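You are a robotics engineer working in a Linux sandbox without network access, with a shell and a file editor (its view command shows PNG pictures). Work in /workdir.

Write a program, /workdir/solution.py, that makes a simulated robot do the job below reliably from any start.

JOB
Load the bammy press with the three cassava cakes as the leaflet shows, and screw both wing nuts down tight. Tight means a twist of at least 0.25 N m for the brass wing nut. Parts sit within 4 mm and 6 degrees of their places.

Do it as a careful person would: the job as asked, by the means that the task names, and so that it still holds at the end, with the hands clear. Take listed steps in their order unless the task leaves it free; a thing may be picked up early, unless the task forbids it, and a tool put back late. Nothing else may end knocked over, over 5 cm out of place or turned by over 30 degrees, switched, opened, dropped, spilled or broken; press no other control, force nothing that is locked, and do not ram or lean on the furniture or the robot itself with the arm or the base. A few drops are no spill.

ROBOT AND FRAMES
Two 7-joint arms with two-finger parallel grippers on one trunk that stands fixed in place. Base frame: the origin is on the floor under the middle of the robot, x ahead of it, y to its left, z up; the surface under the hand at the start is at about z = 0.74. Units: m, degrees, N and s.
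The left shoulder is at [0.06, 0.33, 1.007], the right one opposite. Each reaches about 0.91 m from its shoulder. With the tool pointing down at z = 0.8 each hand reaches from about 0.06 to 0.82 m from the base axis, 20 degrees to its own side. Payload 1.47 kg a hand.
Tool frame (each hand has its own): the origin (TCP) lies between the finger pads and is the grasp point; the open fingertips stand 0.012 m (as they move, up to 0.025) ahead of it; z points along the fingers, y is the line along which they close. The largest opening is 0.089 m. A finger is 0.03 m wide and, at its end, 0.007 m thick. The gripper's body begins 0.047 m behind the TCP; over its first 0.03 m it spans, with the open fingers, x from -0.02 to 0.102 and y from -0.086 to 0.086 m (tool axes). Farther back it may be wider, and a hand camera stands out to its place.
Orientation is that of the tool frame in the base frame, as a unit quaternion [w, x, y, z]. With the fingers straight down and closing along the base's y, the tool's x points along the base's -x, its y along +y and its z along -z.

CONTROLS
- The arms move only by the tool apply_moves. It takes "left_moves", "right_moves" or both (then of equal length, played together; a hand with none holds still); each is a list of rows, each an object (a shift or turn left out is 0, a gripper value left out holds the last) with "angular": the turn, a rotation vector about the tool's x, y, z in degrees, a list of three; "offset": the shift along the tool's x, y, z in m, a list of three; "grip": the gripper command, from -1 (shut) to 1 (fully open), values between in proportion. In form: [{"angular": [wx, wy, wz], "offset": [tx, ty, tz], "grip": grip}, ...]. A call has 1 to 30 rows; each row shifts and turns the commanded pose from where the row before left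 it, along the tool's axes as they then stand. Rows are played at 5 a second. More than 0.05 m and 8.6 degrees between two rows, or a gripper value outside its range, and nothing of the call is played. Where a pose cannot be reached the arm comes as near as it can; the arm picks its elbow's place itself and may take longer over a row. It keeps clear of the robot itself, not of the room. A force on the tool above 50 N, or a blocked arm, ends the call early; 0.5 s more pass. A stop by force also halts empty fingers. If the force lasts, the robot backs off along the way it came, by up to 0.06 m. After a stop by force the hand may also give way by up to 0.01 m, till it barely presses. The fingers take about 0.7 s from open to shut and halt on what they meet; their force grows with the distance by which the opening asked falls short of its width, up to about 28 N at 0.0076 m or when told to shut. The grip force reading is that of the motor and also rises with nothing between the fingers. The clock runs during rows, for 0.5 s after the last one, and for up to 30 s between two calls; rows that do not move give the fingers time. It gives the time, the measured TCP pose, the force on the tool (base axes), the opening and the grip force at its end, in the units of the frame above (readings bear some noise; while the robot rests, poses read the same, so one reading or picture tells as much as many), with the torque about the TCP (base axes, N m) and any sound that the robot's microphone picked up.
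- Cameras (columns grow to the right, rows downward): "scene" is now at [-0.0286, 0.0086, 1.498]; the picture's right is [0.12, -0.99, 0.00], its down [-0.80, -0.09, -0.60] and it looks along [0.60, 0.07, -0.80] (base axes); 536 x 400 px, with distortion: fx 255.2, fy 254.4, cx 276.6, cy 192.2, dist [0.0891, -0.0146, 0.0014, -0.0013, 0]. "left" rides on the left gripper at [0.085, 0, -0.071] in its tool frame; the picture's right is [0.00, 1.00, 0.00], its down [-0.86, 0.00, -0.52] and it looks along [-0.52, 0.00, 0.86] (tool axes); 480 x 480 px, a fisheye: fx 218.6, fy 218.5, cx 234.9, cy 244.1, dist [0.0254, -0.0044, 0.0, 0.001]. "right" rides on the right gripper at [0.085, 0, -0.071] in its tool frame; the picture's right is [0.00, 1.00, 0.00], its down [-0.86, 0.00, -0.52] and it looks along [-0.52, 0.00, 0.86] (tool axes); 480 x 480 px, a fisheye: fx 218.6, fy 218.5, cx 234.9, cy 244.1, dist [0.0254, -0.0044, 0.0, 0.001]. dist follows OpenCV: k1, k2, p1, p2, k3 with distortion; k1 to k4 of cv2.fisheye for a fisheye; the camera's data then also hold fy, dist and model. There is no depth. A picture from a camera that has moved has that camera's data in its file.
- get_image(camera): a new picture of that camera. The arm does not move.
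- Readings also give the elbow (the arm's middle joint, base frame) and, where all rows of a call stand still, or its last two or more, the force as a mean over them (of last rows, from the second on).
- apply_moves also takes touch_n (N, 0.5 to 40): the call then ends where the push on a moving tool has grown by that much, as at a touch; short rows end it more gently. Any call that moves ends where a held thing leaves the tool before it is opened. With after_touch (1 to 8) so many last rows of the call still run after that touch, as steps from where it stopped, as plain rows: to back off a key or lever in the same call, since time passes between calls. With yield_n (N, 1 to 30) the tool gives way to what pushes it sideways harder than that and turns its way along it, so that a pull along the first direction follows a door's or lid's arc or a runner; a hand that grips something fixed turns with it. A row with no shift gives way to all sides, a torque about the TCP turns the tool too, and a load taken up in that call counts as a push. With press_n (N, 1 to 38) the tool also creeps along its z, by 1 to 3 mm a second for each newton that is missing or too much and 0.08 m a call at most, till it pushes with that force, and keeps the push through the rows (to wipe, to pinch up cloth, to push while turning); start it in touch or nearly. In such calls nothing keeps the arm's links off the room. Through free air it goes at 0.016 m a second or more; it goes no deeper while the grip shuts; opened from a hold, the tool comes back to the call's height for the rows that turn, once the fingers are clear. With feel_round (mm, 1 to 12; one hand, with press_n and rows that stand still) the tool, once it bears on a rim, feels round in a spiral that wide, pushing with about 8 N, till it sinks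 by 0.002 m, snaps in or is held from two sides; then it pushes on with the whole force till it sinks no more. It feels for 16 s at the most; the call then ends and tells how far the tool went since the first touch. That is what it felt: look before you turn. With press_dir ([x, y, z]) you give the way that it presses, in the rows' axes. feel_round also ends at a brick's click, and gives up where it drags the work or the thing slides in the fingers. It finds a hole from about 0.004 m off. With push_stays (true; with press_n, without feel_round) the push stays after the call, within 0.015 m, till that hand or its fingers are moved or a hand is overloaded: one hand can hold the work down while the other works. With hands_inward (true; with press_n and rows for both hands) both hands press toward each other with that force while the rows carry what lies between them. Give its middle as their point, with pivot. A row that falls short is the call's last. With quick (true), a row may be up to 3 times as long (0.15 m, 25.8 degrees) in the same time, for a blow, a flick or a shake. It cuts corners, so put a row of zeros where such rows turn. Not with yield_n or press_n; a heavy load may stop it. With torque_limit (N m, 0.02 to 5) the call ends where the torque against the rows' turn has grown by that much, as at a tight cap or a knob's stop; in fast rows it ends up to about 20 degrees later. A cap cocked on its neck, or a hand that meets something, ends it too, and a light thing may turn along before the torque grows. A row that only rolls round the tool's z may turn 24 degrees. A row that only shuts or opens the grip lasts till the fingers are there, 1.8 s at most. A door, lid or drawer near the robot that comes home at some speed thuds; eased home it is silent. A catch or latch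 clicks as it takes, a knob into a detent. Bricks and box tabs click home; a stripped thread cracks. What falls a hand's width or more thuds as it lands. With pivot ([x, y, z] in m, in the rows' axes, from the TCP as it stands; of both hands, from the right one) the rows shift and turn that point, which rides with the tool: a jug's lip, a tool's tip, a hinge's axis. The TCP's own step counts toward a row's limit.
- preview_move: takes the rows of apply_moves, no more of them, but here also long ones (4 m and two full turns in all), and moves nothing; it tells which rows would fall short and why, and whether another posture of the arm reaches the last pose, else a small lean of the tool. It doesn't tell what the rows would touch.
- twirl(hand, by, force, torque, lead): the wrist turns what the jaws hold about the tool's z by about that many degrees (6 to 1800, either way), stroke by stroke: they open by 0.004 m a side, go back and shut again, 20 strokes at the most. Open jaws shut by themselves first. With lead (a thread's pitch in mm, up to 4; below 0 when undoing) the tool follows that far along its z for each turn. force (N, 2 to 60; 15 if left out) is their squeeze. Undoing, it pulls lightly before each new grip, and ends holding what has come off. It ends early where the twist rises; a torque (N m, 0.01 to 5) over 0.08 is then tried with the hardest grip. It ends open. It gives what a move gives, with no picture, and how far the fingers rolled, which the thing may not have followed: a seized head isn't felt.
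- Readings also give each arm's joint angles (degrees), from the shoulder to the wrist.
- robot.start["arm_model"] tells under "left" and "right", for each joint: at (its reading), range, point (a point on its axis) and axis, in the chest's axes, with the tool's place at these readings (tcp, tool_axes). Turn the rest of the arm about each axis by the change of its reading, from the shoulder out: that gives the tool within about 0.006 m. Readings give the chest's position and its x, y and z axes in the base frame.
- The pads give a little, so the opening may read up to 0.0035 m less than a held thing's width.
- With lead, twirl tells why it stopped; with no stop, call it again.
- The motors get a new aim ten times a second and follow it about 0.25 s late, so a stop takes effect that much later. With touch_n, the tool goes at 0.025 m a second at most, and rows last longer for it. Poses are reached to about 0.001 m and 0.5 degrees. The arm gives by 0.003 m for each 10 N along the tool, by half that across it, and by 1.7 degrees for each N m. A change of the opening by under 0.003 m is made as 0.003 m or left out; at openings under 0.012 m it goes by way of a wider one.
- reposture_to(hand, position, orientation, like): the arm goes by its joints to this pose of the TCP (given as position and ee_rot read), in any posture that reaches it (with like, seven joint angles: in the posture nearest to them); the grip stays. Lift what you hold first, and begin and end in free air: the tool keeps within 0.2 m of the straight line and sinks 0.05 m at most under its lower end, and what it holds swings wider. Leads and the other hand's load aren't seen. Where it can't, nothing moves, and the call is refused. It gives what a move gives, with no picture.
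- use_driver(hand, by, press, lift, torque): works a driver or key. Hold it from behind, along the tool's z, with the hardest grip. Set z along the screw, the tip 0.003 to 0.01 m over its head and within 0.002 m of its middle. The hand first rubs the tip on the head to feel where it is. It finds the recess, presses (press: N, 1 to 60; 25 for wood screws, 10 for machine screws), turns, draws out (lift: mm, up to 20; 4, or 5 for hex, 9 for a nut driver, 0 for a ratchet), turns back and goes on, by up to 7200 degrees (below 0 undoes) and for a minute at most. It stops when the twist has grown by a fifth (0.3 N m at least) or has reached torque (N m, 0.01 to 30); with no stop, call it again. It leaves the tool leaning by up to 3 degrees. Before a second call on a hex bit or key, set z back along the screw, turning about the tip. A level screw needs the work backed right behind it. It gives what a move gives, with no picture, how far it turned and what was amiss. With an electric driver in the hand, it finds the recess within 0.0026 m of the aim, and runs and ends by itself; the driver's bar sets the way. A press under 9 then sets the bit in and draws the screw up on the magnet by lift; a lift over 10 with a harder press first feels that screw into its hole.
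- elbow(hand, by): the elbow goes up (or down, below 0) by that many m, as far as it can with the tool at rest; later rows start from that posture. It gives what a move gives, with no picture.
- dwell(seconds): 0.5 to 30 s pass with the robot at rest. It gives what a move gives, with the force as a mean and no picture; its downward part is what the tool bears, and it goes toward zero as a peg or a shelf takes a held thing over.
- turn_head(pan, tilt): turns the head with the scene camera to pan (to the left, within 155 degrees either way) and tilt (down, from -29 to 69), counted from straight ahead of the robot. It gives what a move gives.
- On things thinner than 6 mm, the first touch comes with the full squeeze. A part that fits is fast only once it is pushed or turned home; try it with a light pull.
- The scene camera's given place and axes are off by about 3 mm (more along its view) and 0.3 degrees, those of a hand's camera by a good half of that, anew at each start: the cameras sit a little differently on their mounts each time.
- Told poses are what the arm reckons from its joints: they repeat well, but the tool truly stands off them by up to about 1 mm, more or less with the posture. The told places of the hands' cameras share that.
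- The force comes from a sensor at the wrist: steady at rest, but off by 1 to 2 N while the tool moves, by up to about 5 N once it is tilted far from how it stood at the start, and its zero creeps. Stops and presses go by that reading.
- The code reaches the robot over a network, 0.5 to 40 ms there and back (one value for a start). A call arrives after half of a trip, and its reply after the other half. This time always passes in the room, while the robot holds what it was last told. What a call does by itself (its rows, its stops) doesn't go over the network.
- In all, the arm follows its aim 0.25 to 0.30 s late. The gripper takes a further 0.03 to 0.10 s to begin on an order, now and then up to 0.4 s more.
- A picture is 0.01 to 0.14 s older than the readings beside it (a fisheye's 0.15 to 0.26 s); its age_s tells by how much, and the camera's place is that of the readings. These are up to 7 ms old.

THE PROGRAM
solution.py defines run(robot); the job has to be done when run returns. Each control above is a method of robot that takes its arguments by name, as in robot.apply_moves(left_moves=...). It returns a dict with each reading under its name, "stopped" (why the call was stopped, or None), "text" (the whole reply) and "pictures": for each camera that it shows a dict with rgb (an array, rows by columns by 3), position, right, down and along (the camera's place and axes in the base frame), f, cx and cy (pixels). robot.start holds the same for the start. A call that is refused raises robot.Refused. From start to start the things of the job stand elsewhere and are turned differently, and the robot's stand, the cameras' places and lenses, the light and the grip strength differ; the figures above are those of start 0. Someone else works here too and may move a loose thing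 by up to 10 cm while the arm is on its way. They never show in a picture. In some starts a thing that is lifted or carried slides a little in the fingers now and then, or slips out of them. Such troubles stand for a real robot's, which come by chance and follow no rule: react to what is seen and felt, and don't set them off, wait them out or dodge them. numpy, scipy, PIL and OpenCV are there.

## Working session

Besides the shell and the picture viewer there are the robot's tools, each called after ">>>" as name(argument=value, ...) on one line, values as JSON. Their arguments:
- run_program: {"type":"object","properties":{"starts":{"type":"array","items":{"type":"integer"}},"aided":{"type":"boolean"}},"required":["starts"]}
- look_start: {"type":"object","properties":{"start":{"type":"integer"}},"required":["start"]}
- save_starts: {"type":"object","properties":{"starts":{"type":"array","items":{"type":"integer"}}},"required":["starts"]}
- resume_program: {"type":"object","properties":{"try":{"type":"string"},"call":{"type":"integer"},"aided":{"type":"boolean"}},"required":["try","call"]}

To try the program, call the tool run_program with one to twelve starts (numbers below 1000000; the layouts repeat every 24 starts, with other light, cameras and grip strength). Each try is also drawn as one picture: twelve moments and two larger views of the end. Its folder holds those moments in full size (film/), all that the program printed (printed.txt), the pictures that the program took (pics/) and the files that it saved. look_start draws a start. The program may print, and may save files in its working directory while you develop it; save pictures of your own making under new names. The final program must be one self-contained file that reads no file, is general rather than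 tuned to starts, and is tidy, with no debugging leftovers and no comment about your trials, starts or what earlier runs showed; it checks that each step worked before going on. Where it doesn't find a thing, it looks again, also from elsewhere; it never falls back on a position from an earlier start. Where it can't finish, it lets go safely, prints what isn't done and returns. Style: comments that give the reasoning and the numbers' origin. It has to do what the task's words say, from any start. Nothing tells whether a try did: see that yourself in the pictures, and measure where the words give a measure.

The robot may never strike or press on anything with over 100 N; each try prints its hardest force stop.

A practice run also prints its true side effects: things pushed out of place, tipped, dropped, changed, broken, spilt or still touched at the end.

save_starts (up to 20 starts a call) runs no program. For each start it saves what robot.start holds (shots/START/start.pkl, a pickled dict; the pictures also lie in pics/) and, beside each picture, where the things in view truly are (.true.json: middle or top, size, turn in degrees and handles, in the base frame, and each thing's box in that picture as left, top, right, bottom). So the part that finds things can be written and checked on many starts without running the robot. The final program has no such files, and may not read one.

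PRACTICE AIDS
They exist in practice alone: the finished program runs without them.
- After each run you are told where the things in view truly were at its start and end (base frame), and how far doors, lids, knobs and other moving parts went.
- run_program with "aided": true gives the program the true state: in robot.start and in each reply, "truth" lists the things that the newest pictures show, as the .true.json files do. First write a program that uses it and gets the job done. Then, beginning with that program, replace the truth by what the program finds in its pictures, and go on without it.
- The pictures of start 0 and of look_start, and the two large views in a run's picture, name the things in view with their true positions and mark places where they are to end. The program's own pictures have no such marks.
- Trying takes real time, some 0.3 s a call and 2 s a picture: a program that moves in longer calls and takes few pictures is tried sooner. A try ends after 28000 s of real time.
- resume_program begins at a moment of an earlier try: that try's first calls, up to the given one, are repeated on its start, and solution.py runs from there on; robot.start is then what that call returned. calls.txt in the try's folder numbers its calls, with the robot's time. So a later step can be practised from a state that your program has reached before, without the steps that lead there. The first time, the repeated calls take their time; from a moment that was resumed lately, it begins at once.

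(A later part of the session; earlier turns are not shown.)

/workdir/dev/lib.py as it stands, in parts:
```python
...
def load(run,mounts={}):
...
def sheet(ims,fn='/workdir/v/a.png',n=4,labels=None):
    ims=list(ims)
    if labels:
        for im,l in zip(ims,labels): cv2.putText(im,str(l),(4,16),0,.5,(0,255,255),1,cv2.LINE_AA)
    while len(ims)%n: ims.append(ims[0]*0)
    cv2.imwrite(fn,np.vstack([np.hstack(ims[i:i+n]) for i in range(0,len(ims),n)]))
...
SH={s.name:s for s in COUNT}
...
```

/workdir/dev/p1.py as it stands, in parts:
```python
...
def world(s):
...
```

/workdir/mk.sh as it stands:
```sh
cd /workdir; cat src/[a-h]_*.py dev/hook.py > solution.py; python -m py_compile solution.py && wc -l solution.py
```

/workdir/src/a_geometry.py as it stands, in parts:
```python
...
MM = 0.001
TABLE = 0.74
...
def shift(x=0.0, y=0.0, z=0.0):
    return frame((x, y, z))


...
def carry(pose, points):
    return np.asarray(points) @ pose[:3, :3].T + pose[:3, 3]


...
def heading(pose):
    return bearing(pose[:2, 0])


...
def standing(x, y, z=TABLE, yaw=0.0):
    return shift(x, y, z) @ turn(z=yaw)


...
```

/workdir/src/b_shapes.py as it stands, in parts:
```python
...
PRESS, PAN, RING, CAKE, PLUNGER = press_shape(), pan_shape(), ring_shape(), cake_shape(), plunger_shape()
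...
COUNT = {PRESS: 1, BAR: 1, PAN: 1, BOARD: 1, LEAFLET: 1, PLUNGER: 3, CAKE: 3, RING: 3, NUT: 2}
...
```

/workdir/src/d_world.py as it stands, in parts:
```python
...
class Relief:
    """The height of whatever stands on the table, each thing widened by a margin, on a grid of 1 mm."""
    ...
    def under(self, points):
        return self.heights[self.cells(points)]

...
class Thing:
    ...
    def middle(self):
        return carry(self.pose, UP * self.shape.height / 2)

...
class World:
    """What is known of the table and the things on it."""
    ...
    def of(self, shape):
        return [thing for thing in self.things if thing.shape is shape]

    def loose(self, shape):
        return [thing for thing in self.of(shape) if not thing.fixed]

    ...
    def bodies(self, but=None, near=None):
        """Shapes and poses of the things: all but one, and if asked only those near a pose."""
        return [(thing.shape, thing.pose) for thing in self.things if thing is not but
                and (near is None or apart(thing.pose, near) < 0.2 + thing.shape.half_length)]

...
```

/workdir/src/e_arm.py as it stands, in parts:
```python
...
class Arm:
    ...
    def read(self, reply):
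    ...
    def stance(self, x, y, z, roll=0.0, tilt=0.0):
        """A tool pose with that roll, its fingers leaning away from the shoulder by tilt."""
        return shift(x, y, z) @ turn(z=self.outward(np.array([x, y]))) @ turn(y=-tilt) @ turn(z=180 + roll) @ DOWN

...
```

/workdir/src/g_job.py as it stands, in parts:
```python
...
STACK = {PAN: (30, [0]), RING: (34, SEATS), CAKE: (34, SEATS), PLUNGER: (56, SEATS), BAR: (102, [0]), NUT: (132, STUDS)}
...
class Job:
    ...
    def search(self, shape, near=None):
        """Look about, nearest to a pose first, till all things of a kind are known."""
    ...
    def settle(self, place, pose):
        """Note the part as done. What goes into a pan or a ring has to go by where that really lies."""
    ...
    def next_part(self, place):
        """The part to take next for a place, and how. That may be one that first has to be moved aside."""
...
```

View /workdir/runs/024_start101/film.png

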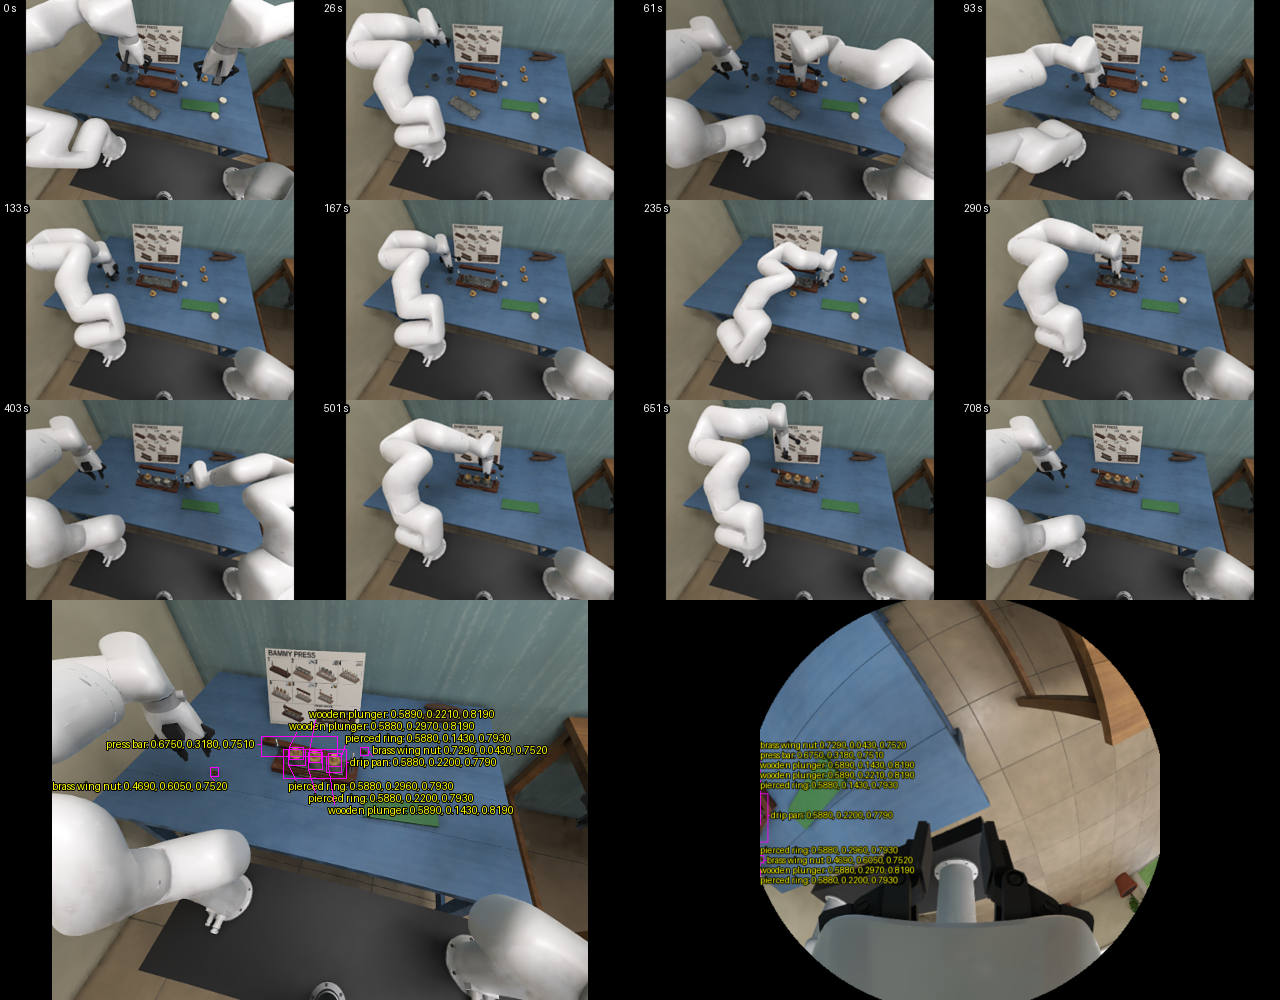

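```bash
cd /workdir && ls runs/024_start101 && ls runs/024_start101/pics | wc -l && tail -70 runs/024_start101/calls.txt | cut -c1-170; ls dev
```

```text
calls.txt
film
film.png
pics
printed.txt
solution.py
202
425 602.5 s apply_moves
426 603.5 s dwell
427 603.5 s get_image
428 604.8 s apply_moves
429 608.2 s reposture_to
430 609.7 s apply_moves
431 610.7 s dwell
432 610.7 s get_image
433 613.1 s apply_moves
434 616.6 s reposture_to
435 618.0 s apply_moves
436 619.0 s dwell
437 619.0 s get_image
438 620.3 s apply_moves
439 623.7 s reposture_to
440 625.2 s apply_moves
441 626.2 s dwell
442 626.2 s get_image
443 628.6 s apply_moves
444 632.1 s reposture_to
445 633.5 s apply_moves
446 634.5 s dwell
447 634.5 s get_image
448 635.7 s apply_moves
449 639.2 s reposture_to
450 640.6 s apply_moves
451 641.6 s dwell
452 641.6 s get_image
453 643.9 s apply_moves
454 647.4 s reposture_to
455 648.8 s apply_moves
456 649.8 s dwell
457 649.8 s get_image
458 651.0 s apply_moves
459 654.5 s reposture_to
460 655.9 s apply_moves
461 656.9 s dwell
462 657.0 s get_image
463 659.4 s apply_moves
464 662.9 s reposture_to
465 664.3 s apply_moves
466 665.3 s dwell
467 665.3 s get_image
468 666.5 s apply_moves
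469 670.0 s reposture_to
470 671.4 s apply_moves
471 672.5 s dwell
472 672.5 s get_image
473 674.8 s apply_moves
474 678.2 s reposture_to
475 679.6 s apply_moves
476 680.7 s dwell
477 680.7 s get_image
478 681.9 s apply_moves
479 685.4 s reposture_to
480 686.8 s apply_moves
481 687.8 s dwell
482 687.8 s get_image
483 690.4 s apply_moves
484 693.9 s reposture_to
485 695.3 s apply_moves
486 696.3 s dwell
487 696.3 s get_image
488 697.5 s apply_moves
489 701.0 s reposture_to
490 702.4 s apply_moves
491 703.4 s dwell
492 703.5 s get_image
493 705.8 s apply_moves
494 707.9 s reposture_to
base0.py
c1.py
c2.py
c3.py
cal0.py
cam0.py
clean_v1.py
col.py
corr0.npy
corr0r.npy
ed.py
final.py
header.txt
hook.py
lay.py
layouts.pkl
leaf.py
lib.py
m0.pkl
m007.pkl
m1.py
m2.py
m3.py
m4.py
m5.py
p1.py
p2.py
p3.py
s1.py
s2.py
s3.py
s4.py
s5.py
s6.py
s7.py
s8.py
show.py
sum.py
t1.py
t2.py
t3.py
t4.py
t5.py
t6.py
t7.py
x_cake.py
x_dent.py
x_mech0.py
x_mech1.py
x_mech2.py
x_mech3.py
x_mech4.py
x_nut.py
x_stuck.py
x_survey.py
```

```bash
cd /workdir && cat dev/lib.py dev/lay.py; wc -l dev/t*.py; cat dev/t4.py; nproc; free -g | head -2
```

```text
import glob,pickle,json,sys,time
for f in sorted(glob.glob("/workdir/src/[a-g]_*.py")): exec(compile(open(f).read(),f,'exec'))
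np.set_printoptions(linewidth=200,precision=4,suppress=True)
def tq(p,q): return frame(p,Rotation.from_quat([q[1],q[2],q[3],q[0]]).as_matrix())
def load(run,mounts={}):
    L=pickle.load(open(f'/workdir/runs/{run}/log.pkl','rb')); V=[]
    for l in L:
        h=l['hand']
        if 'png' in l['pic']: l['pic']['rgb']=cv2.imdecode(l['pic'].pop('png'),1)
        if 'last' in l: T=tq(l['last'][h+'_position'],l['last'][h+'_ee_rot']); w=l['last'][h+'_gripper_width']
        else: T=tq(l['pos'],l['q']); w=l['w']
        B=l.get('bias',np.eye(4)); v=View(l['pic'],B@T,w,mounts.get(h,l.get('mount',np.zeros(6))),B); v.log=l; V.append(v)
    return V
def overlay(v,items,size=380,r=None,centre=None,others=()):
    pts=[]
    for shape,pose in items:
        for tr in traces(v,shape,pose,others): pts.append(v.project(carry(pose,tr[0])))
    pts=np.vstack(pts) if pts else np.array([[240.,240]])
    c=(pts.min(0)+pts.max(0))/2 if centre is None else np.array(centre,float)
    r=r or max(20,(pts.max(0)-pts.min(0)).max()/2+8); sc=size/(2*r)
    M=np.array([[sc,0,size/2-c[0]*sc],[0,sc,size/2-c[1]*sc]])
    im=cv2.warpAffine(v.image,M,(size,size),flags=cv2.INTER_CUBIC)
    im=(255*(np.clip(im,0,255)/255.)**.8).astype(np.uint8)[...,::-1].copy()
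    for p in pts@M[:,:2].T+M[:,2]: cv2.circle(im,tuple((p*16).round().astype(int)),16,(255,0,255),-1,cv2.LINE_AA,4)
    return im
def sheet(ims,fn='/workdir/v/a.png',n=4,labels=None):
    ims=list(ims)
    if labels:
        for im,l in zip(ims,labels): cv2.putText(im,str(l),(4,16),0,.5,(0,255,255),1,cv2.LINE_AA)
    while len(ims)%n: ims.append(ims[0]*0)
    cv2.imwrite(fn,np.vstack([np.hstack(ims[i:i+n]) for i in range(0,len(ims),n)]))
FLAT=[.01,.01,1e-6,1e-4,1e-4,5]
def resid(views,shape,pose,reach=3,others=()):
    out=[];w=[]
    for v in views:
        for tr in traces(v,shape,pose,others):
            px,n,c=seek(v,pose,tr,reach); out.append(((px-v.project(carry(pose,tr[0])))*n).sum(1)); w.append(c)
    return np.concatenate(out),np.concatenate(w)
def dimfit(make,p0,cases,step=.5,rounds=4,spread=FLAT,fixed={}):
    p=dict(p0); cases=[list(c) for c in cases]
    def cost(p,refit=False):
        sh=make(**p,**fixed); tot=0;n=0
        for c in cases:
            f=Fit(c[0],sh,c[1],c[2] if len(c)>2 else spread,(3,2) if refit else (2,))
            if refit: c[1]=f.pose
            r,w=resid(c[0],sh,f.pose); w=w**2/(w**2+64); tot+=(1-w/(1+(r/.6)**2)).sum(); n+=len(w)
        return tot/n
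    best=cost(p,True); print('start',best)
    for it in range(rounds):
        for k in p:
            for sg in(1,-1):
                imp=False
                for _ in range(8):
                    q=dict(p); q[k]+=sg*step; c=cost(q)
                    if c<best: best=c;p=q;imp=True
                    else: break
                if imp: break
        best=cost(p,True); step*=.6
    print(make.__name__,round(best,3),{k:round(v,2) for k,v in p.items()})
    return p,cases
NAMES={'drip pan':'pan','pierced ring':'ring','cassava cake':'cake','wooden plunger':'plunger','press bar':'bar','brass wing nut':'nut','cassava board':'board','leaflet':'leaflet'}
def truths(V):
    T={}
    for v in V:
        for t in v.log['truth'] or []:
            if t['name'] in NAMES: T[(t['name'],tuple(np.round(t['centre'],2)))]=t
    out=[]
    for t in T.values():
        if not any(o[0]==NAMES[t['name']] and np.linalg.norm(o[1][:2,3]-t['centre'][:2])<.01 for o in out):
            out.append((NAMES[t['name']],standing(*t['centre'][:2],t['centre'][2]-t['size'][2]/2,t['yaw']),t['tilt']))
    return out
def dbg(*a): print(*a)
SH={s.name:s for s in COUNT}
def compare(W,T):
    out=[]
    for t in W.things:
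        c=[(np.linalg.norm(t.middle[:2]-q[:2,3]),q,tilt) for k,q,tilt in T if k==t.shape.name]
        if not c: out.append('%s(%.3f,%.3f)'%(t.shape.name,*t.pose[:2,3])); continue
        d,q,tilt=min(c,key=lambda e:e[0]); dz=t.middle[2]-q[2,3]-t.shape.height/2
        out.append('%s %.1f'%(t.shape.name[:3],d*1e3)+(' z%+.0f'%(dz*1e3) if abs(dz)>.0015 else '')+(' tilt %.0f/%d'%(lean(t.pose),tilt) if tilt or lean(t.pose)>1 else ''))
    return ', '.join(out)+' MISSING '*any(len(W.of(s))<n for s,n in COUNT.items())+' '.join(s.name for s,n in COUNT.items() if len(W.of(s))<n)
exec(open('/workdir/dev/lib.py').read())
sys.path.insert(0,'/workdir'); import json
OUT={}
for s in range(24):
    S=pickle.load(open(f'shots/{s}/start.pkl','rb')); T={}
    for c in ['scene','left','right']:
        for t in json.load(open(f'shots/{s}/pics/000_{c}.true.json'))['things']: T[(t['name'],tuple(t['centre']))]=t
    V=[View(S['pictures'][h],tq(S[h+'_position'],S[h+'_ee_rot']),.0887) for h in('left','right')]
    things=[(NAMES[t['name']],standing(*t['centre'][:2],t['centre'][2]-t['size'][2]/2,t['yaw']),t['tilt']) for t in T.values()]
    spots,share,seen=overhead(V,'brown',TABLE+.03,.004,((.3,-.4),(.9,.6)))
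    best=[]
    for x in np.arange(.4875,.74,.05):
        for y in np.arange(-.13,.33,.05):
            f=Fit(V,PRESS,standing(x,y,TABLE,90),SLIDING,(5,3,2)); best.append((f.score*(f.count>80),x,y,f))
    best.sort(key=lambda b:-b[0]); b=best[0]
    print(s,'%.2f %.2f'%(b[0],best[1][0]),round(b[1],4),round(b[2],3),b[3].pose[:2,3],round(heading(b[3].pose),1),flush=True)
    OUT[s]=things+[('press',standing(b[1],b[2],TABLE,90),0)]
pickle.dump(OUT,open('dev/layouts.pkl','wb'))
   7 dev/t1.py
   8 dev/t2.py
  16 dev/t3.py
  25 dev/t4.py
  13 dev/t5.py
  10 dev/t6.py
  29 dev/t7.py
 108 total
exec(open('/workdir/dev/lib.py').read())
# held looks: score and shift against the truth, for the new gauge
def dbg(*a): pass
class A: pass
def run(shape,runs,show=True):
  S=[]
  for r in runs:
    V=L[r]; first=None
    for n,v in enumerate(V):
        if 'held' not in v.log or v.log['held'][0]!=shape.name: continue
        if v.log['tag'] in('take',) or first is None or (v.log['tag']=='gauge' and V[n-1].log['tag']!='gauge'): first=v.log['held'][1]
        held=first@turn(z=shape.round*(bearing(first[1,:2])-90))
        if v.log['last'][v.log['hand']+'_grasp_force']<.6: continue
        J=Job.__new__(Job); J.arm=A(); J.arm.pose=v.tool; J.arm.opening=v.opening; J.arm.squeeze=5; J.part=Thing(shape,np.eye(4)); J.load=Load(Hold(None,GRIPS[shape][0],None,0,True,0),held)
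        out=[]
        def dbg_held(t,l,seen,fit,*a): out.extend([seen,fit.score])
        globals()['dbg_held']=dbg_held
        J.gauge(v); seen,sc=out; h=UP*shape.height/2
        t=[t for t in v.log['truth'] if NAMES.get(t['name'])==shape.name]
        tz=(carry(inverse(v.tool),min(t,key=lambda t:np.linalg.norm(t['centre']-v.tool[:3,3]))['centre'])-carry(held,h))[2]*1e3 if t else 0
        d=(carry(seen,h)-carry(held,h))*1e3; rot=np.linalg.norm(turn_between(seen,held))
        S.append('%.2f y%.1f z%.1f/%.1f'%(sc,d[1],d[2],tz)+(' R%.0f'%rot if rot>.5 else ''))
  print(shape.name,' | '.join(S))
L={r:load(r) for r in sys.argv[1:]}
for sh in STACK: run(sh,L)
2
               total        used        free      shared  buff/cache   available
Mem:               3           0           3           0           0           3
```

```bash
cd /workdir && for d in runs/0{17,20,21}_*; do grep -h -A3 "gone" $d/debug.txt | grep -E "gone|found" | head -6 | sed "s|^|$(basename $d) |"; done | cut -c1-150
```

```text
020_start73       gone ring [0.65 0.32 0.76] 0.11 8
020_start73       found ring [0.64 0.41 0.76] lean 0
020_start73       gone plunger [ 0.71 -0.4   0.76] 0.56 11
020_start73       found plunger [ 0.71 -0.41  0.76] lean 0
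020_start73       gone plunger [ 0.71 -0.41  0.76] 0.75 12
020_start73       found plunger [ 0.71 -0.4   0.76] lean 0
020_start75       gone plunger [ 0.58 -0.28  0.76] 0.55 10
020_start75       found plunger [ 0.57 -0.28  0.76] lean 0
020_start75       gone plunger [ 0.57 -0.28  0.76] 0.79 10
020_start75       found plunger [ 0.58 -0.28  0.76] lean 0
020_start79       gone cake [ 0.46 -0.01  0.75] 0.00 1
020_start79       found cake [0.47 0.07 0.75] lean 0
020_start80       gone bar [ 0.8  -0.03  0.75] 0.34 10
020_start80       found bar [0.75 0.03 0.75] lean 0
020_start81       gone pan [0.54 0.5  0.75] 0.11 8
020_start81       found pan [0.6  0.47 0.75] lean 0
020_start84       gone cake [ 0.64 -0.48  0.75] 0.08 2
020_start84       gone bar [0.51 0.01 0.75] 0.25 6
020_start84       gone bar [0.47 0.04 0.75] 1.00 9
020_start84       found bar [0.46 0.03 0.75] lean 0
021_start88       gone plunger [0.44 0.08 0.76] 0.57 11
021_start88       found plunger [0.44 0.07 0.76] lean 22
021_start95       gone ring [0.47 0.25 0.76] 0.12 5
021_start95       found ring [0.4  0.27 0.76] lean 0
021_start95       gone plunger [ 0.74 -0.3   0.76] 0.52 10
021_start95       found plunger [ 0.74 -0.3   0.76] lean 0
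```

```bash
cd /workdir && grep -h "^world" runs/02[01]_*/debug.txt | cut -c1-175 | head -24
```

```text
world (array([ 0.23, -0.59]), array([1.09, 0.84])) press 588 119 808, bar 700 101 751, pan 484 472 749, board 472 -193 746, leaflet 978 208 873, plunger 410 25 763, plunger 69
world (array([ 0.23, -0.65]), array([1.09, 0.78])) press 588 71 809, bar 770 181 751, pan 585 391 749, board 538 -264 746, leaflet 963 99 873, plunger 519 -452 763, plunger 63
world (array([ 0.23, -0.69]), array([1.09, 0.75])) press 590 20 809, bar 735 19 751, pan 601 324 749, board 470 -331 746, leaflet 921 66 873, plunger 469 31 763, plunger 764 -
world (array([ 0.23, -0.51]), array([1.09, 0.88])) press 589 220 808, bar 758 271 751, pan 353 255 749, board 462 -131 746, leaflet 942 316 873, plunger 840 -128 763, plunger 
world (array([ 0.23, -0.51]), array([1.09, 0.88])) press 587 218 808, bar 710 285 751, pan 376 501 749, board 557 -153 746, leaflet 964 180 873, plunger 682 -288 763, plunger 
world (array([ 0.22, -0.6 ]), array([1.09, 0.84])) press 587 119 808, bar 709 77 751, pan 377 270 749, board 536 -218 746, leaflet 982 133 872, plunger 335 -141 763, plunger 8
world (array([ 0.23, -0.65]), array([1.09, 0.79])) press 589 70 808, bar 799 -29 751, pan 381 365 749, board 469 -256 746, leaflet 967 53 873, plunger 838 -270 763, plunger 75
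world (array([ 0.23, -0.64]), array([1.09, 0.79])) press 588 69 808, bar 738 115 751, pan 540 499 749, board 539 -266 746, leaflet 965 197 873, plunger 768 -109 763, plunger 3
world (array([ 0.23, -0.59]), array([1.09, 0.84])) press 588 121 808, bar 745 9 751, pan 524 368 749, board 476 -208 746, leaflet 958 1 872, plunger 682 -234 763, plunger 381 
world (array([ 0.23, -0.7 ]), array([1.09, 0.74])) press 588 20 808, bar 747 0 751, pan 374 431 749, board 542 -303 746, leaflet 963 -79 873, plunger 748 -242 763, plunger 337
world (array([ 0.23, -0.6 ]), array([1.09, 0.84])) press 589 119 808, bar 698 74 751, pan 367 389 749, board 538 -215 746, leaflet 981 113 873, plunger 655 -153 763, plunger 8
world (array([ 0.23, -0.59]), array([1.09, 0.84])) press 587 120 808, bar 683 103 751, pan 471 503 749, board 556 -234 746, leaflet 960 127 873, plunger 719 -198 763, plunger 
world (array([ 0.23, -0.59]), array([1.09, 0.84])) press 588 119 808, bar 700 101 751, pan 484 472 749, board 471 -193 746, leaflet 978 210 873, plunger 410 25 763, plunger 69
world (array([ 0.23, -0.51]), array([1.09, 0.88])) press 587 218 808, bar 710 285 751, pan 376 501 749, board 557 -153 746, leaflet 964 181 873, plunger 682 -288 763, plunger 
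world (array([ 0.22, -0.6 ]), array([1.09, 0.84])) press 587 119 808, bar 709 77 751, pan 377 270 749, board 536 -218 746, leaflet 982 135 872, plunger 334 -140 763, plunger 8
world (array([ 0.23, -0.7 ]), array([1.09, 0.74])) press 589 20 808, bar 747 0 751, pan 375 431 749, board 542 -303 746, leaflet 964 -79 873, plunger 749 -242 763, plunger 645
world (array([ 0.23, -0.7 ]), array([1.09, 0.74])) press 588 20 808, bar 711 17 751, pan 396 213 749, board 538 -315 746, leaflet 977 50 872, plunger 425 -374 763, plunger 650
world (array([ 0.23, -0.5 ]), array([1.09, 0.88])) press 588 219 808, bar 767 217 751, pan 491 519 749, board 538 -115 746, leaflet 966 245 873, plunger 697 -4 763, plunger 44
world (array([ 0.23, -0.59]), array([1.09, 0.84])) press 587 119 809, bar 736 190 751, pan 399 144 749, board 537 -216 746, leaflet 931 108 873, plunger 648 -120 763, plunger 
world (array([ 0.23, -0.6 ]), array([1.09, 0.84])) press 587 120 808, bar 733 82 751, pan 535 449 749, board 470 -208 746, leaflet 976 107 873, plunger 426 116 763, plunger 47
world (array([ 0.23, -0.8 ]), array([1.09, 0.64])) press 588 -80 808, bar 718 -80 751, pan 568 327 749, board 484 -281 746, leaflet 970 -52 873, plunger 696 -363 763, plunger 
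world (array([ 0.23, -0.65]), array([1.09, 0.78])) press 588 70 808, bar 719 133 751, pan 443 400 749, board 473 -278 746, leaflet 934 52 873, plunger 846 -261 763, plunger 71
world (array([ 0.23, -0.69]), array([1.09, 0.75])) press 587 20 808, bar 713 67 751, pan 446 421 749, board 553 -329 746, leaflet 929 27 873, plunger 425 -416 763, plunger 666
world (array([ 0.23, -0.69]), array([1.09, 0.74])) press 588 19 809, bar 723 57 751, pan 432 372 749, board 568 -348 746, leaflet 982 66 873, plunger 744 -301 763, plunger 476
```

```bash
cd /workdir && cat > dev/worlds.py <<'EOF'
# collect the surveyed worlds of all layouts from the logs
import pickle,glob,re,os,numpy as np
W={}
for d in sorted(glob.glob('/workdir/runs/0[12][0-9]_start*')):
    if not os.path.exists(d+'/log.pkl') or int(os.path.basename(d)[:3])<13: continue
    s=int(d.split('start')[-1])%24
    m=re.search(r'^world \(array\((.*?)\), array\((.*?)\)\)',open(d+'/debug.txt').read(),re.M) if os.path.exists(d+'/debug.txt') else None
    if not m: continue
    L=pickle.load(open(d+'/log.pkl','rb'))
    w=[l['world'] for l in L if len(l.get('world',[]))>=16]
    if w: W[s]=(w[0],[np.array([float(x) for x in g.strip('[]').split(',')]) for g in m.groups()])
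print(sorted(W)); pickle.dump(W,open('/workdir/dev/worlds.pkl','wb'))
EOF
python dev/worlds.py
cat > dev/mc.py <<'EOF'
exec(open('/workdir/dev/lib.py').read())
def dbg(*a): pass
WS=pickle.load(open('/workdir/dev/worlds.pkl','rb'))
class R: pass
def setup(s):
    r=R(); r.start=pickle.load(open(f'/workdir/shots/{s}/start.pkl','rb')); J=Job(r)
    w=World.__new__(World); w.area=tuple(WS[s][1]); w.failed=[]; w.things=[Thing(SH[n],p.copy()) for n,p,f in WS[s][0]]
    J.world=w; J.press=w.of(PRESS)[0]
    J.vacant=[Thing(shape,J.press.pose@shift(x*MM,0,h*MM)) for shape,(h,spots) in STACK.items() for x in spots]
    for a in J.arms: a.pose=a.stance(.36,.5*a.sign,1.0)
    return J
def upto(J,shape,k=0):
    while J.vacant[0].shape is not shape or k:
        if J.vacant[0].shape is shape: k-=1
        p=J.vacant[0]; J.part=J.world.loose(p.shape)[0]; J.settle(p,p.pose)
    J.part=None
def displaced(J,part,rng,lo=.05,hi=.1):
    rel=Relief(J.world.bodies(part),1*MM); low,high=J.world.area
    for _ in range(200):
        a=rng.uniform(0,2*np.pi); d=rng.uniform(lo,hi)
        p=standing(part.middle[0]+d*np.cos(a),part.middle[1]+d*np.sin(a),TABLE,heading(part.pose)+rng.uniform(-15,15))
        pts=carry(p,part.shape.skin)
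        if rel.under(pts).max()<TABLE+MM and np.all(pts[:,:2]>low) and np.all(pts[:,:2]<high): return p
def plot(J,extra=(),size=330,centre=None,span=.45):
    im=np.full((size,size,3),255,np.uint8); c=J.press.pose[:2,3] if centre is None else centre
    def px(p): return np.c_[size/2-(p[:,1]-c[1])*size/2/span,size/2-(p[:,0]-c[0])*size/2/span].round().astype(np.int32)
    for sh,pose,col in [(t.shape,t.pose,(150,150,150) if t.fixed else (0,150,0)) for t in J.world.things]+list(extra):
        for so in sh.solids: cv2.polylines(im,[cv2.convexHull(px(carry(pose,so.corners)))],True,col,1)
    return im
EOF
cat > dev/mc1.py <<'EOF'
exec(open('/workdir/dev/mc.py').read())
rng=np.random.default_rng(0); N=int(sys.argv[2]); shape=SH[sys.argv[1]]; ims=[]; n=0; bad=[]; aside=0; t0=time.time()
for s in sorted(WS):
    for k in range(N):
        J=setup(s); upto(J,shape,COUNT[shape]-1)
        part=J.world.loose(shape)[0]
        others=[Thing(SH[nm],p) for nm,p,f in WS[s][0] if nm==shape.name]
        part.pose=others[rng.integers(len(others))].pose
        p=displaced(J,part,rng)
        if p is None: continue
        part.pose=p; n+=1
        J.search=lambda *a: None
        try:
            t,h=J.next_part(J.vacant[0]); aside+=t is not part
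        except Trouble:
            bad.append((s,shape.name,p)); ims.append(plot(J,[(shape,p,(0,0,255))],250,p[:2,3],.3)); print(s,p[:2,3],flush=True)
print(shape.name,'n',n,'bad',len(bad),'aside',aside,'time',time.time()-t0)
pickle.dump(bad,open(f'/workdir/dev/bad_{shape.name}.pkl','wb'))
if ims: sheet(ims[:20],f'/workdir/v/mc_{shape.name}.png',5)
EOF
(for k in bar pan ring; do timeout 270 python dev/mc1.py $k 5 | tail -1; done) & (for k in nut plunger cake; do timeout 180 python dev/mc1.py $k 5 | tail -1; done); wait
```

```text
[0, 1, 2, 3, 4, 5, 6, 7, 8, 9, 10, 11, 12, 13, 14, 15, 16, 17, 18, 19, 20, 21, 22, 23]
nut n 120 bad 5 aside 0 time 9.668091535568237
bar n 120 bad 2 aside 3 time 20.035035133361816
plunger n 120 bad 1 aside 5 time 27.56927728652954
pan n 120 bad 0 aside 6 time 52.73953628540039
cake n 120 bad 1 aside 5 time 34.94154715538025
ring n 120 bad 1 aside 5 time 45.858675479888916
```

```bash
cd /workdir && (for k in bar ring nut; do python dev/mc1.py $k 25 | tail -1; done) & (cd /workdir; for k in plunger cake pan; do python dev/mc1.py $k 20 | tail -1; done); wait; cd /workdir; python - <<'EOF'
import cv2,numpy as np,os
ims=[cv2.imread(f'v/mc_{k}.png')[:250*n] for k,n in(('bar',1),('ring',1),('nut',2),('plunger',1),('cake',1),('pan',1)) if os.path.exists(f'v/mc_{k}.png')]
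cv2.imwrite('v/a.png',np.vstack(ims))
EOF
```

```text
bar n 600 bad 21 aside 20 time 106.18513107299805
plunger n 480 bad 5 aside 20 time 111.73703002929688
cake n 480 bad 0 aside 20 time 142.82236456871033
ring n 600 bad 14 aside 25 time 234.07529854774475
nut n 600 bad 19 aside 0 time 56.624990940093994
pan n 480 bad 1 aside 21 time 218.2467167377472
```

View /workdir/v/a.png

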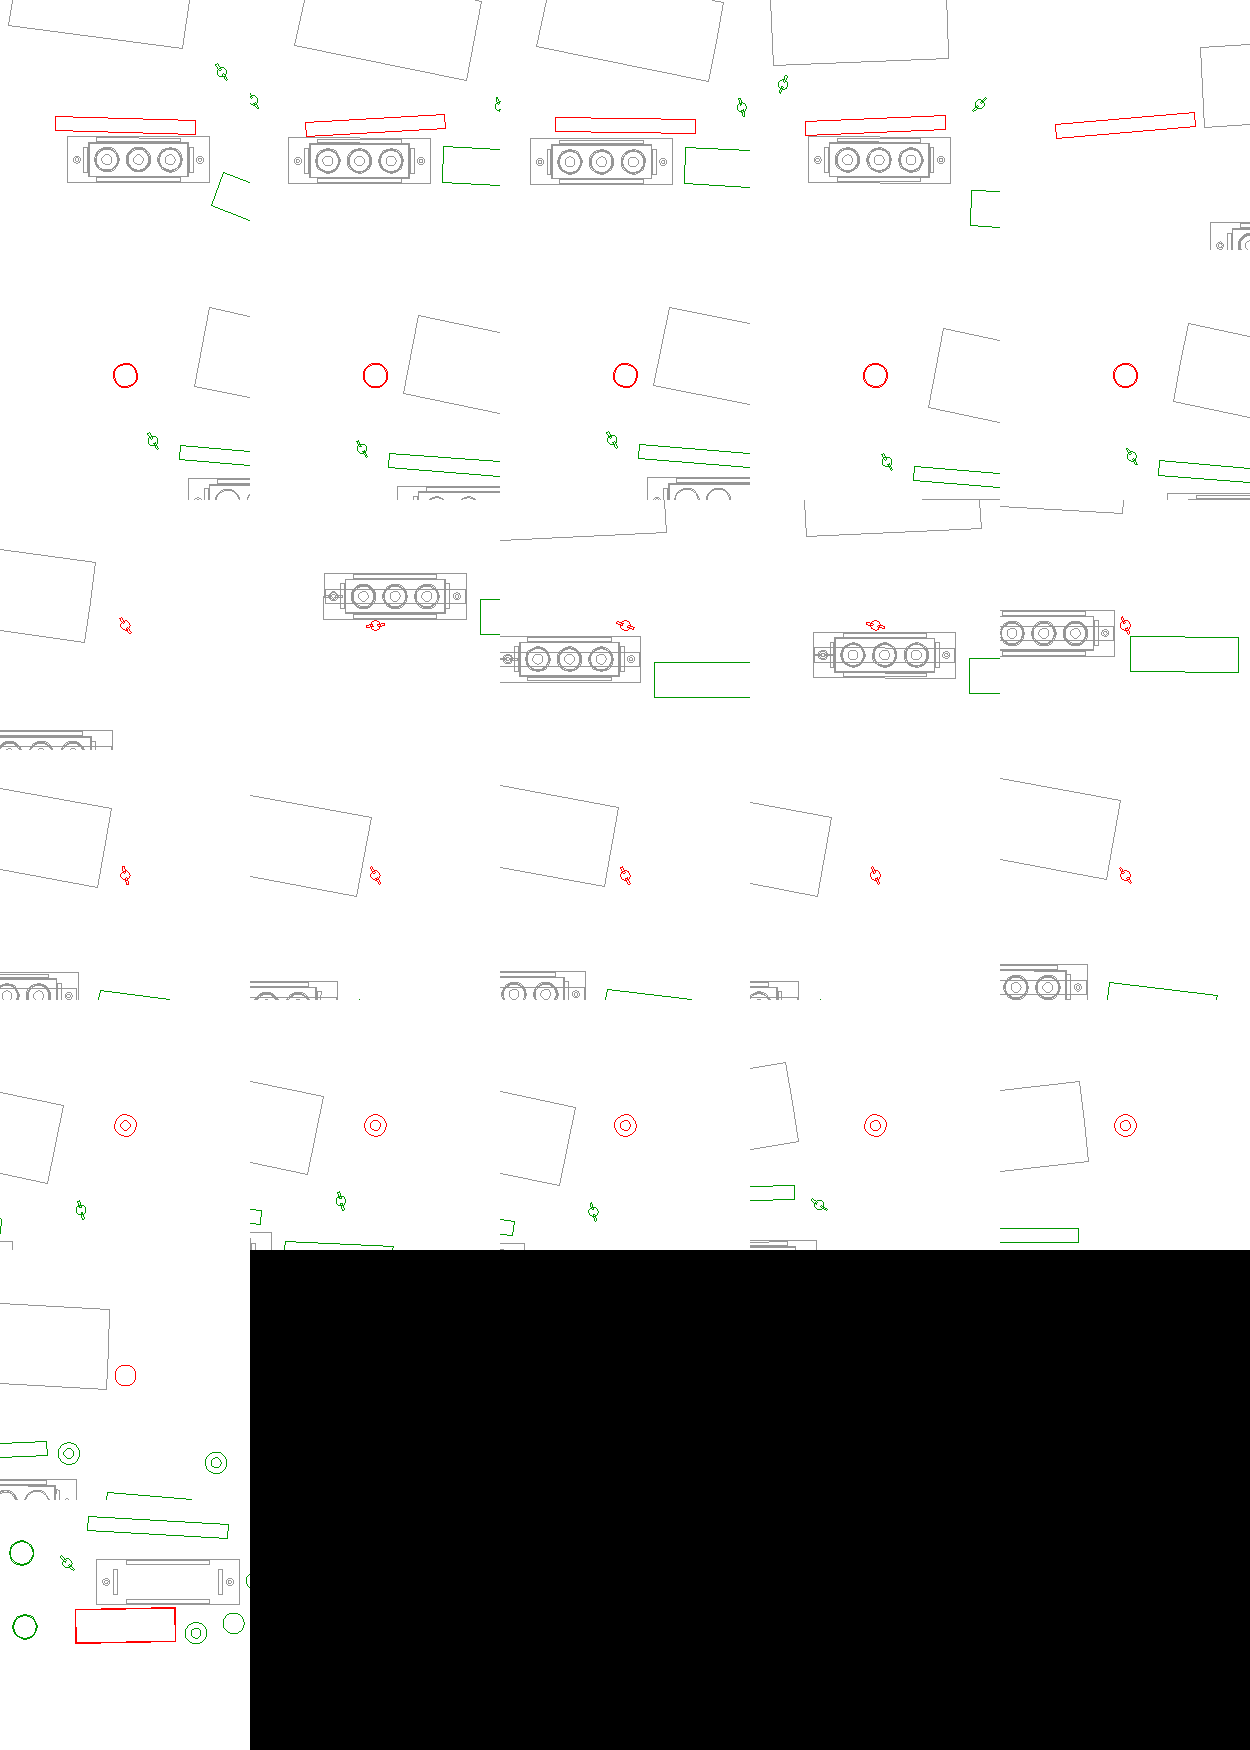

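```bash
cd /workdir && python - <<'EOF'
import pickle,numpy as np
W=pickle.load(open('dev/worlds.pkl','rb'))
for k in 'bar ring nut plunger pan'.split():
    out=[]
    for s,n,p in pickle.load(open(f'dev/bad_{k}.pkl','rb')):
        pr=[q for nm,q,f in W[s][0] if nm=='press'][0]; lf=[q for nm,q,f in W[s][0] if nm=='leaflet'][0]
        out.append('%d:(%.0f,%.0f|%.0f,%.0f)'%(s,*(p[:2,3]*1e3),*((p-pr)[:2,3]*1e3)))
    print(k,' '.join(out))
EOF
```

```text
bar 0:(670,150|82,31) 2:(722,-19|85,-38) 2:(724,-38|87,-57) 3:(672,29|83,9) 4:(876,595|288,376) 4:(847,584|259,364) 4:(880,584|291,364) 5:(671,319|82,100) 6:(668,255|81,37) 8:(835,37|246,-33) 11:(669,-17|81,-137) 11:(666,63|78,-57) 11:(670,69|82,-51) 13:(673,121|85,1) 13:(675,143|86,23) 14:(667,17|80,-103) 17:(667,217|80,98) 18:(673,52|86,-67) 21:(670,212|82,142) 22:(673,144|86,124) 22:(663,128|77,108)
ring 2:(939,341|302,321) 2:(957,242|321,223) 2:(937,243|300,223) 2:(989,302|352,283) 2:(976,290|339,270) 2:(979,268|342,249) 2:(941,210|304,191) 3:(950,379|360,359) 3:(957,347|367,327) 3:(974,323|384,303) 10:(953,435|315,266) 10:(928,487|290,317) 10:(936,517|298,347) 22:(918,474|332,455)
nut 0:(895,-84|307,-203) 1:(518,118|-70,47) 4:(669,85|81,-134) 4:(659,242|71,22) 7:(606,-77|19,-196) 10:(927,-115|289,-285) 10:(947,-92|309,-262) 10:(923,-98|285,-267) 10:(947,-186|309,-356) 10:(907,-93|269,-262) 12:(902,-356|314,-376) 14:(848,17|261,-104) 14:(666,226|79,105) 15:(603,211|15,191) 15:(973,-217|385,-237) 17:(668,273|82,153) 19:(662,118|74,48) 19:(666,107|78,37) 20:(658,-129|69,-49)
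plunger 2:(970,-423|333,-443) 2:(949,-400|312,-419) 2:(975,-394|338,-413) 5:(920,-92|332,-311) 20:(983,-360|394,-280)
pan 10:(533,272|-105,102)
```

```bash
cd /workdir && grep -h "TROUBLE" runs/0{17,20,21}_*/debug.txt | cut -c1-130 | sed 's/row [0-9]*/row N/' | sort | uniq -c | sort -rn; for d in runs/0{17,20,21}_*; do awk -v D=$(basename $d) '/^==/{last=$0} /held thing left|slipped|come up/ && /TROUBLE/{print D, "|", substr(last,1,60); c=6} c>0&&/found|hunted|seated/{print "      ",substr($0,1,110); c=0}' $d/debug.txt; done
```

```text
     12 !! TROUBLE there is no free spot for the bar
      6 !! TROUBLE the left arm did not get where it was sent (stopped in row N (left hand): the held thing left the tool; the commanded p
      4 !! TROUBLE the right arm did not get where it was sent (stopped in row N (right hand): the held thing left the tool; the commanded
      3 !! TROUBLE the right arm did not get where it was sent (stopped in row N (right hand): the held thing left the tool; the commande
      3 !! TROUBLE the fingers did not get round the nut
      3 !! TROUBLE the bar is not where it was
      2 !! TROUBLE the ring is not where it was
      2 !! TROUBLE the plunger is not where it was
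      2 !! TROUBLE the left arm did not get where it was sent (stopped in row N (left hand): the held thing left the tool; the commanded 
      2 !! TROUBLE the cake is not where it was
      1 !! TROUBLE the ring is not seen to sit in its place
      1 !! TROUBLE the right arm did not get where it was sent (stopped in row N (right hand): the force on the tool passed its limit at 
      1 !! TROUBLE the pan is not where it was
      1 !! TROUBLE the nut has slipped out
      1 !! TROUBLE the fingers did not get round the ring
      1 !! TROUBLE the fingers did not get round the bar
      1 !! TROUBLE the cake did not come up with the hand
      1 !! TROUBLE the bar lies otherwise than was thought
017_start50 | == cake [ 0.69 -0.19  0.75] right  lean 24 cost 4.0 120.7
             found cake [ 0.69 -0.19  0.75] lean 28
020_start75 | == cake [ 0.68 -0.39  0.74] right square lean 0 cost 0.1 326
             found cake [ 0.68 -0.39  0.75] lean 0
020_start80 | == pan [0.38 0.37 0.74] left square lean 0 cost 0.4 59.3
             found pan [0.4  0.32 0.75] lean 0
020_start80 | == ring [0.53 0.39 0.74] left square lean 0 cost 0.1 164.6
             found ring [0.37 0.18 0.76] lean 0
020_start80 | == nut [ 0.7  -0.14  0.74] right square lean 0 cost 0.0 618.
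          hunted ('0.78', array([588.7 , -77.56, 872.56]), 'lean 1')
020_start84 | == bar [ 0.7  -0.09  0.74] right square lean 0 cost 0.1 570.
          seated? 0.10 off [-5.79 -1.92 -0.  ] -0.1 free 0.11 [-6.03 -2.83 -1.4 ] lean 3.1
020_start84 | == nut [ 0.65 -0.21  0.74] right square lean 0 cost 0.1 1204
             found nut [ 0.63 -0.28  0.75] lean 0
020_start86 | == nut [0.72 0.31 0.74] left square lean 0 cost 0.2 507.1
             found nut [0.68 0.42 0.75] lean 0
021_start72 | == nut [ 0.67 -0.1   0.74] right square lean 0 cost 0.5 702.
             found nut [ 0.66 -0.11  0.75] lean 0
021_start72 | == nut [ 0.66 -0.11  0.74] right square lean 0 cost 0.4 739.
             found nut [ 0.71 -0.24  0.75] lean 0
021_start84 | == ring [0.69 0.32 0.74] left square lean 0 cost 0.1 160.1
             found ring [0.71 0.27 0.76] lean 0
021_start84 | == nut [0.54 0.44 0.74] left square lean 0 cost 0.1 232.1
             found nut [0.56 0.32 0.75] lean 0
021_start88 | == plunger [ 0.65 -0.01  0.74] left square lean 0 cost 0.0 5
             found plunger [ 0.69 -0.    0.76] lean 0
021_start90 | == cake [ 0.65 -0.29  0.74] right square lean 0 cost 0.0 94.
             found cake [ 0.44 -0.06  0.76] lean 22
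021_start90 | == plunger [ 0.47 -0.39  0.74] right square lean 0 cost 0.1 
             found plunger [ 0.44 -0.18  0.77] lean 0
021_start90 | == bar [0.73 0.08 0.74] left  lean 12 cost 2.8 488.0
             found bar [0.73 0.11 0.75] lean 0
021_start95 | == ring [0.57 0.38 0.74] left square lean 0 cost 0.1 183.0
             found ring [0.47 0.25 0.76] lean 0
```

```bash
cd /workdir && ls runs/024_start100/pics | head -5; ls runs/024_start100/pics | wc -l; cat runs/024_start100/pics/$(ls runs/024_start100/pics | sed -n 7p) | head -c 900; echo; ls runs/024_start100/pics | grep png | tr '\n' ' ' | cut -c1-2500
```

```text
000_left.json
000_left.png
000_right.json
000_right.png
000_scene.json
210
{"position": [0.4352, -0.5405, 1.0707], "right": [-0.4921, -0.8705, 0.0072], "down": [-0.7437, 0.4247, 0.5164], "along": [-0.4526, 0.2487, -0.8563], "f": 218.6, "cx": 234.9, "cy": 244.1, "fy": 218.5, "dist": [0.0254, -0.0044, 0.0, 0.001], "model": "fisheye", "age_s": 0.233}
000_left.png 000_right.png 000_scene.png 006_right.png 010_right.png 013_right.png 017_right.png 021_left.png 025_left.png 029_left.png 032_left.png 037_left.png 041_left.png 045_left.png 048_left.png 056_right.png 060_right.png 064_right.png 067_right.png 074_right.png 080_right.png 085_right.png 091_right.png 099_left.png 103_left.png 110_left.png 114_left.png 121_left.png 127_left.png 131_left.png 138_left.png 143_left.png 150_left.png 155_left.png 160_left.png 166_left.png 170_left.png 176_left.png 182_left.png 186_left.png 193_left.png 196_left.png 203_left.png 208_left.png 213_left.png 223_left.png 227_left.png 233_left.png 240_right.png 244_right.png 255_right.png 267_left.png 271_left.png 282_left.png 285_left.png 292_left.png 298_right.png 304_right.png 309_right.png 319_right.png 324_right.png 330_right.png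 336_left.png 340_left.png 347_left.png 350_left.png 356_left.png 363_right.png 367_right.png 373_right.png 385_left.png 389_left.png 395_left.png 399_left.png 405_left.png 411_right.png 415_right.png 422_right.png 432_left.png 436_left.png 443_left.png 446_left.png 452_left.png 458_left.png 465_left.png 470_left.png 474_left.png 484_left.png 490_left.png 495_left.png 499_left.png 505_left.png 515_left.png 519_left.png 525_left.png 528_left.png 534_left.png 540_left.png 544_left.png 550_left.png 553_left.png 656_left.png 660_left.png 666_left.png 669_left.png 
```

```bash
cd /workdir && cat > dev/pics.py <<'EOF'
import sys,cv2,numpy as np,glob
run=sys.argv[1]; ims=[]; S=int(sys.argv[3]) if len(sys.argv)>3 else 400
for n in sys.argv[2].split(','):
    f=glob.glob(f'/workdir/runs/{run}/pics/{int(n):03d}_*.png')[0]; im=cv2.resize(cv2.imread(f),(S,S),interpolation=cv2.INTER_AREA)
    cv2.putText(im,n,(4,16),0,.6,(0,255,255),1,cv2.LINE_AA); ims.append(im)
k=min(len(ims),3)
while len(ims)%k: ims.append(ims[0]*0)
cv2.imwrite('/workdir/v/a.png',np.vstack([np.hstack(ims[i:i+k]) for i in range(0,len(ims),k)]))
EOF
python dev/pics.py 024_start100 465,470,474,484,490,495; sed -n 466,500p runs/024_start100/calls.txt | tr '\n' ';'
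```

```text
466 670.0 s dwell;467 670.1 s get_image;468 671.2 s apply_moves;469 673.0 s apply_moves;470 674.0 s dwell;471 674.1 s get_image;472 675.2 s apply_moves;473 678.2 s apply_moves;474 679.1 s apply_moves;475 680.3 s apply_moves;476 681.4 s dwell;477 681.4 s get_image;478 685.9 s apply_moves;479 687.0 s dwell;480 687.0 s get_image;481 690.1 s apply_moves;482 695.3 s apply_moves;483 696.3 s apply_moves;484 697.5 s apply_moves;485 698.5 s dwell;486 698.5 s get_image;487 700.0 s apply_moves;488 702.5 s reposture_to;489 704.1 s apply_moves;490 705.2 s dwell;491 705.2 s get_image;492 706.3 s apply_moves;493 708.1 s apply_moves;494 709.2 s dwell;495 709.2 s get_image;496 710.1 s apply_moves;497 713.1 s apply_moves;498 714.3 s apply_moves;499 715.5 s apply_moves;500 716.5 s dwell;
```

View /workdir/v/a.png

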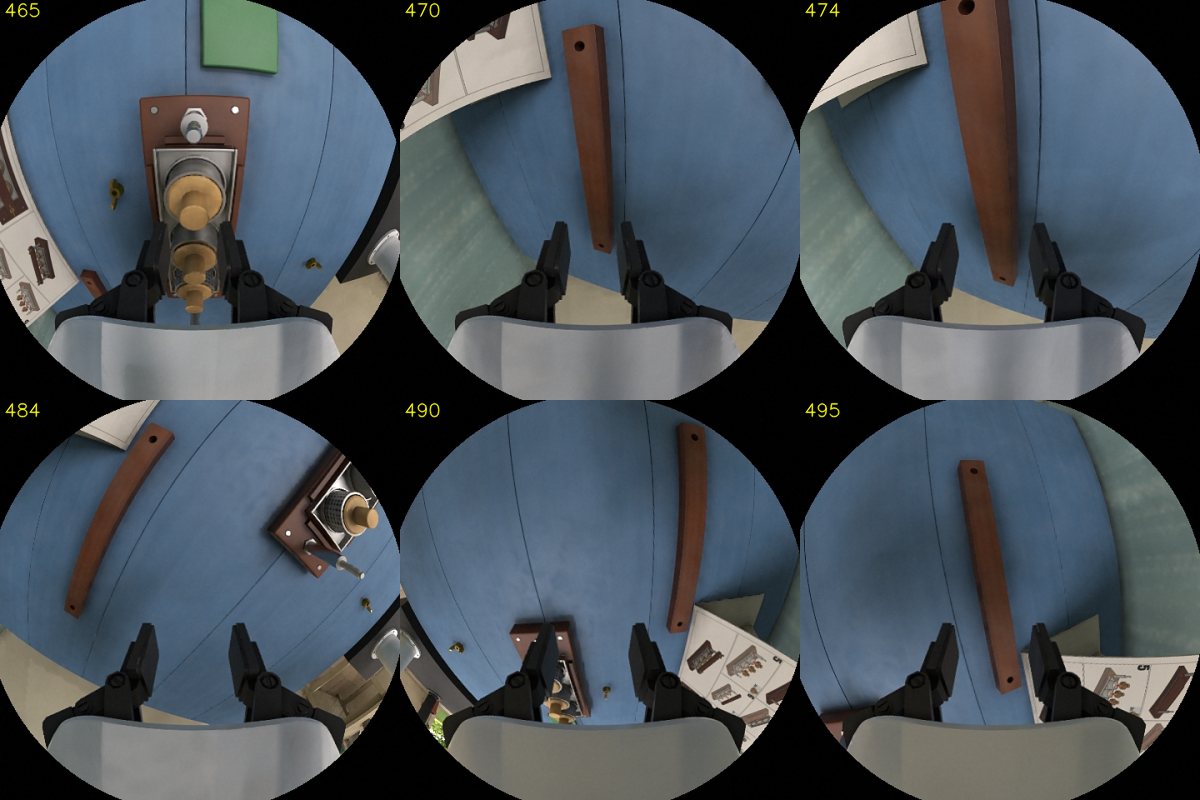

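```bash
cd /workdir && sh mk.sh
```

```text
1653 solution.py
```

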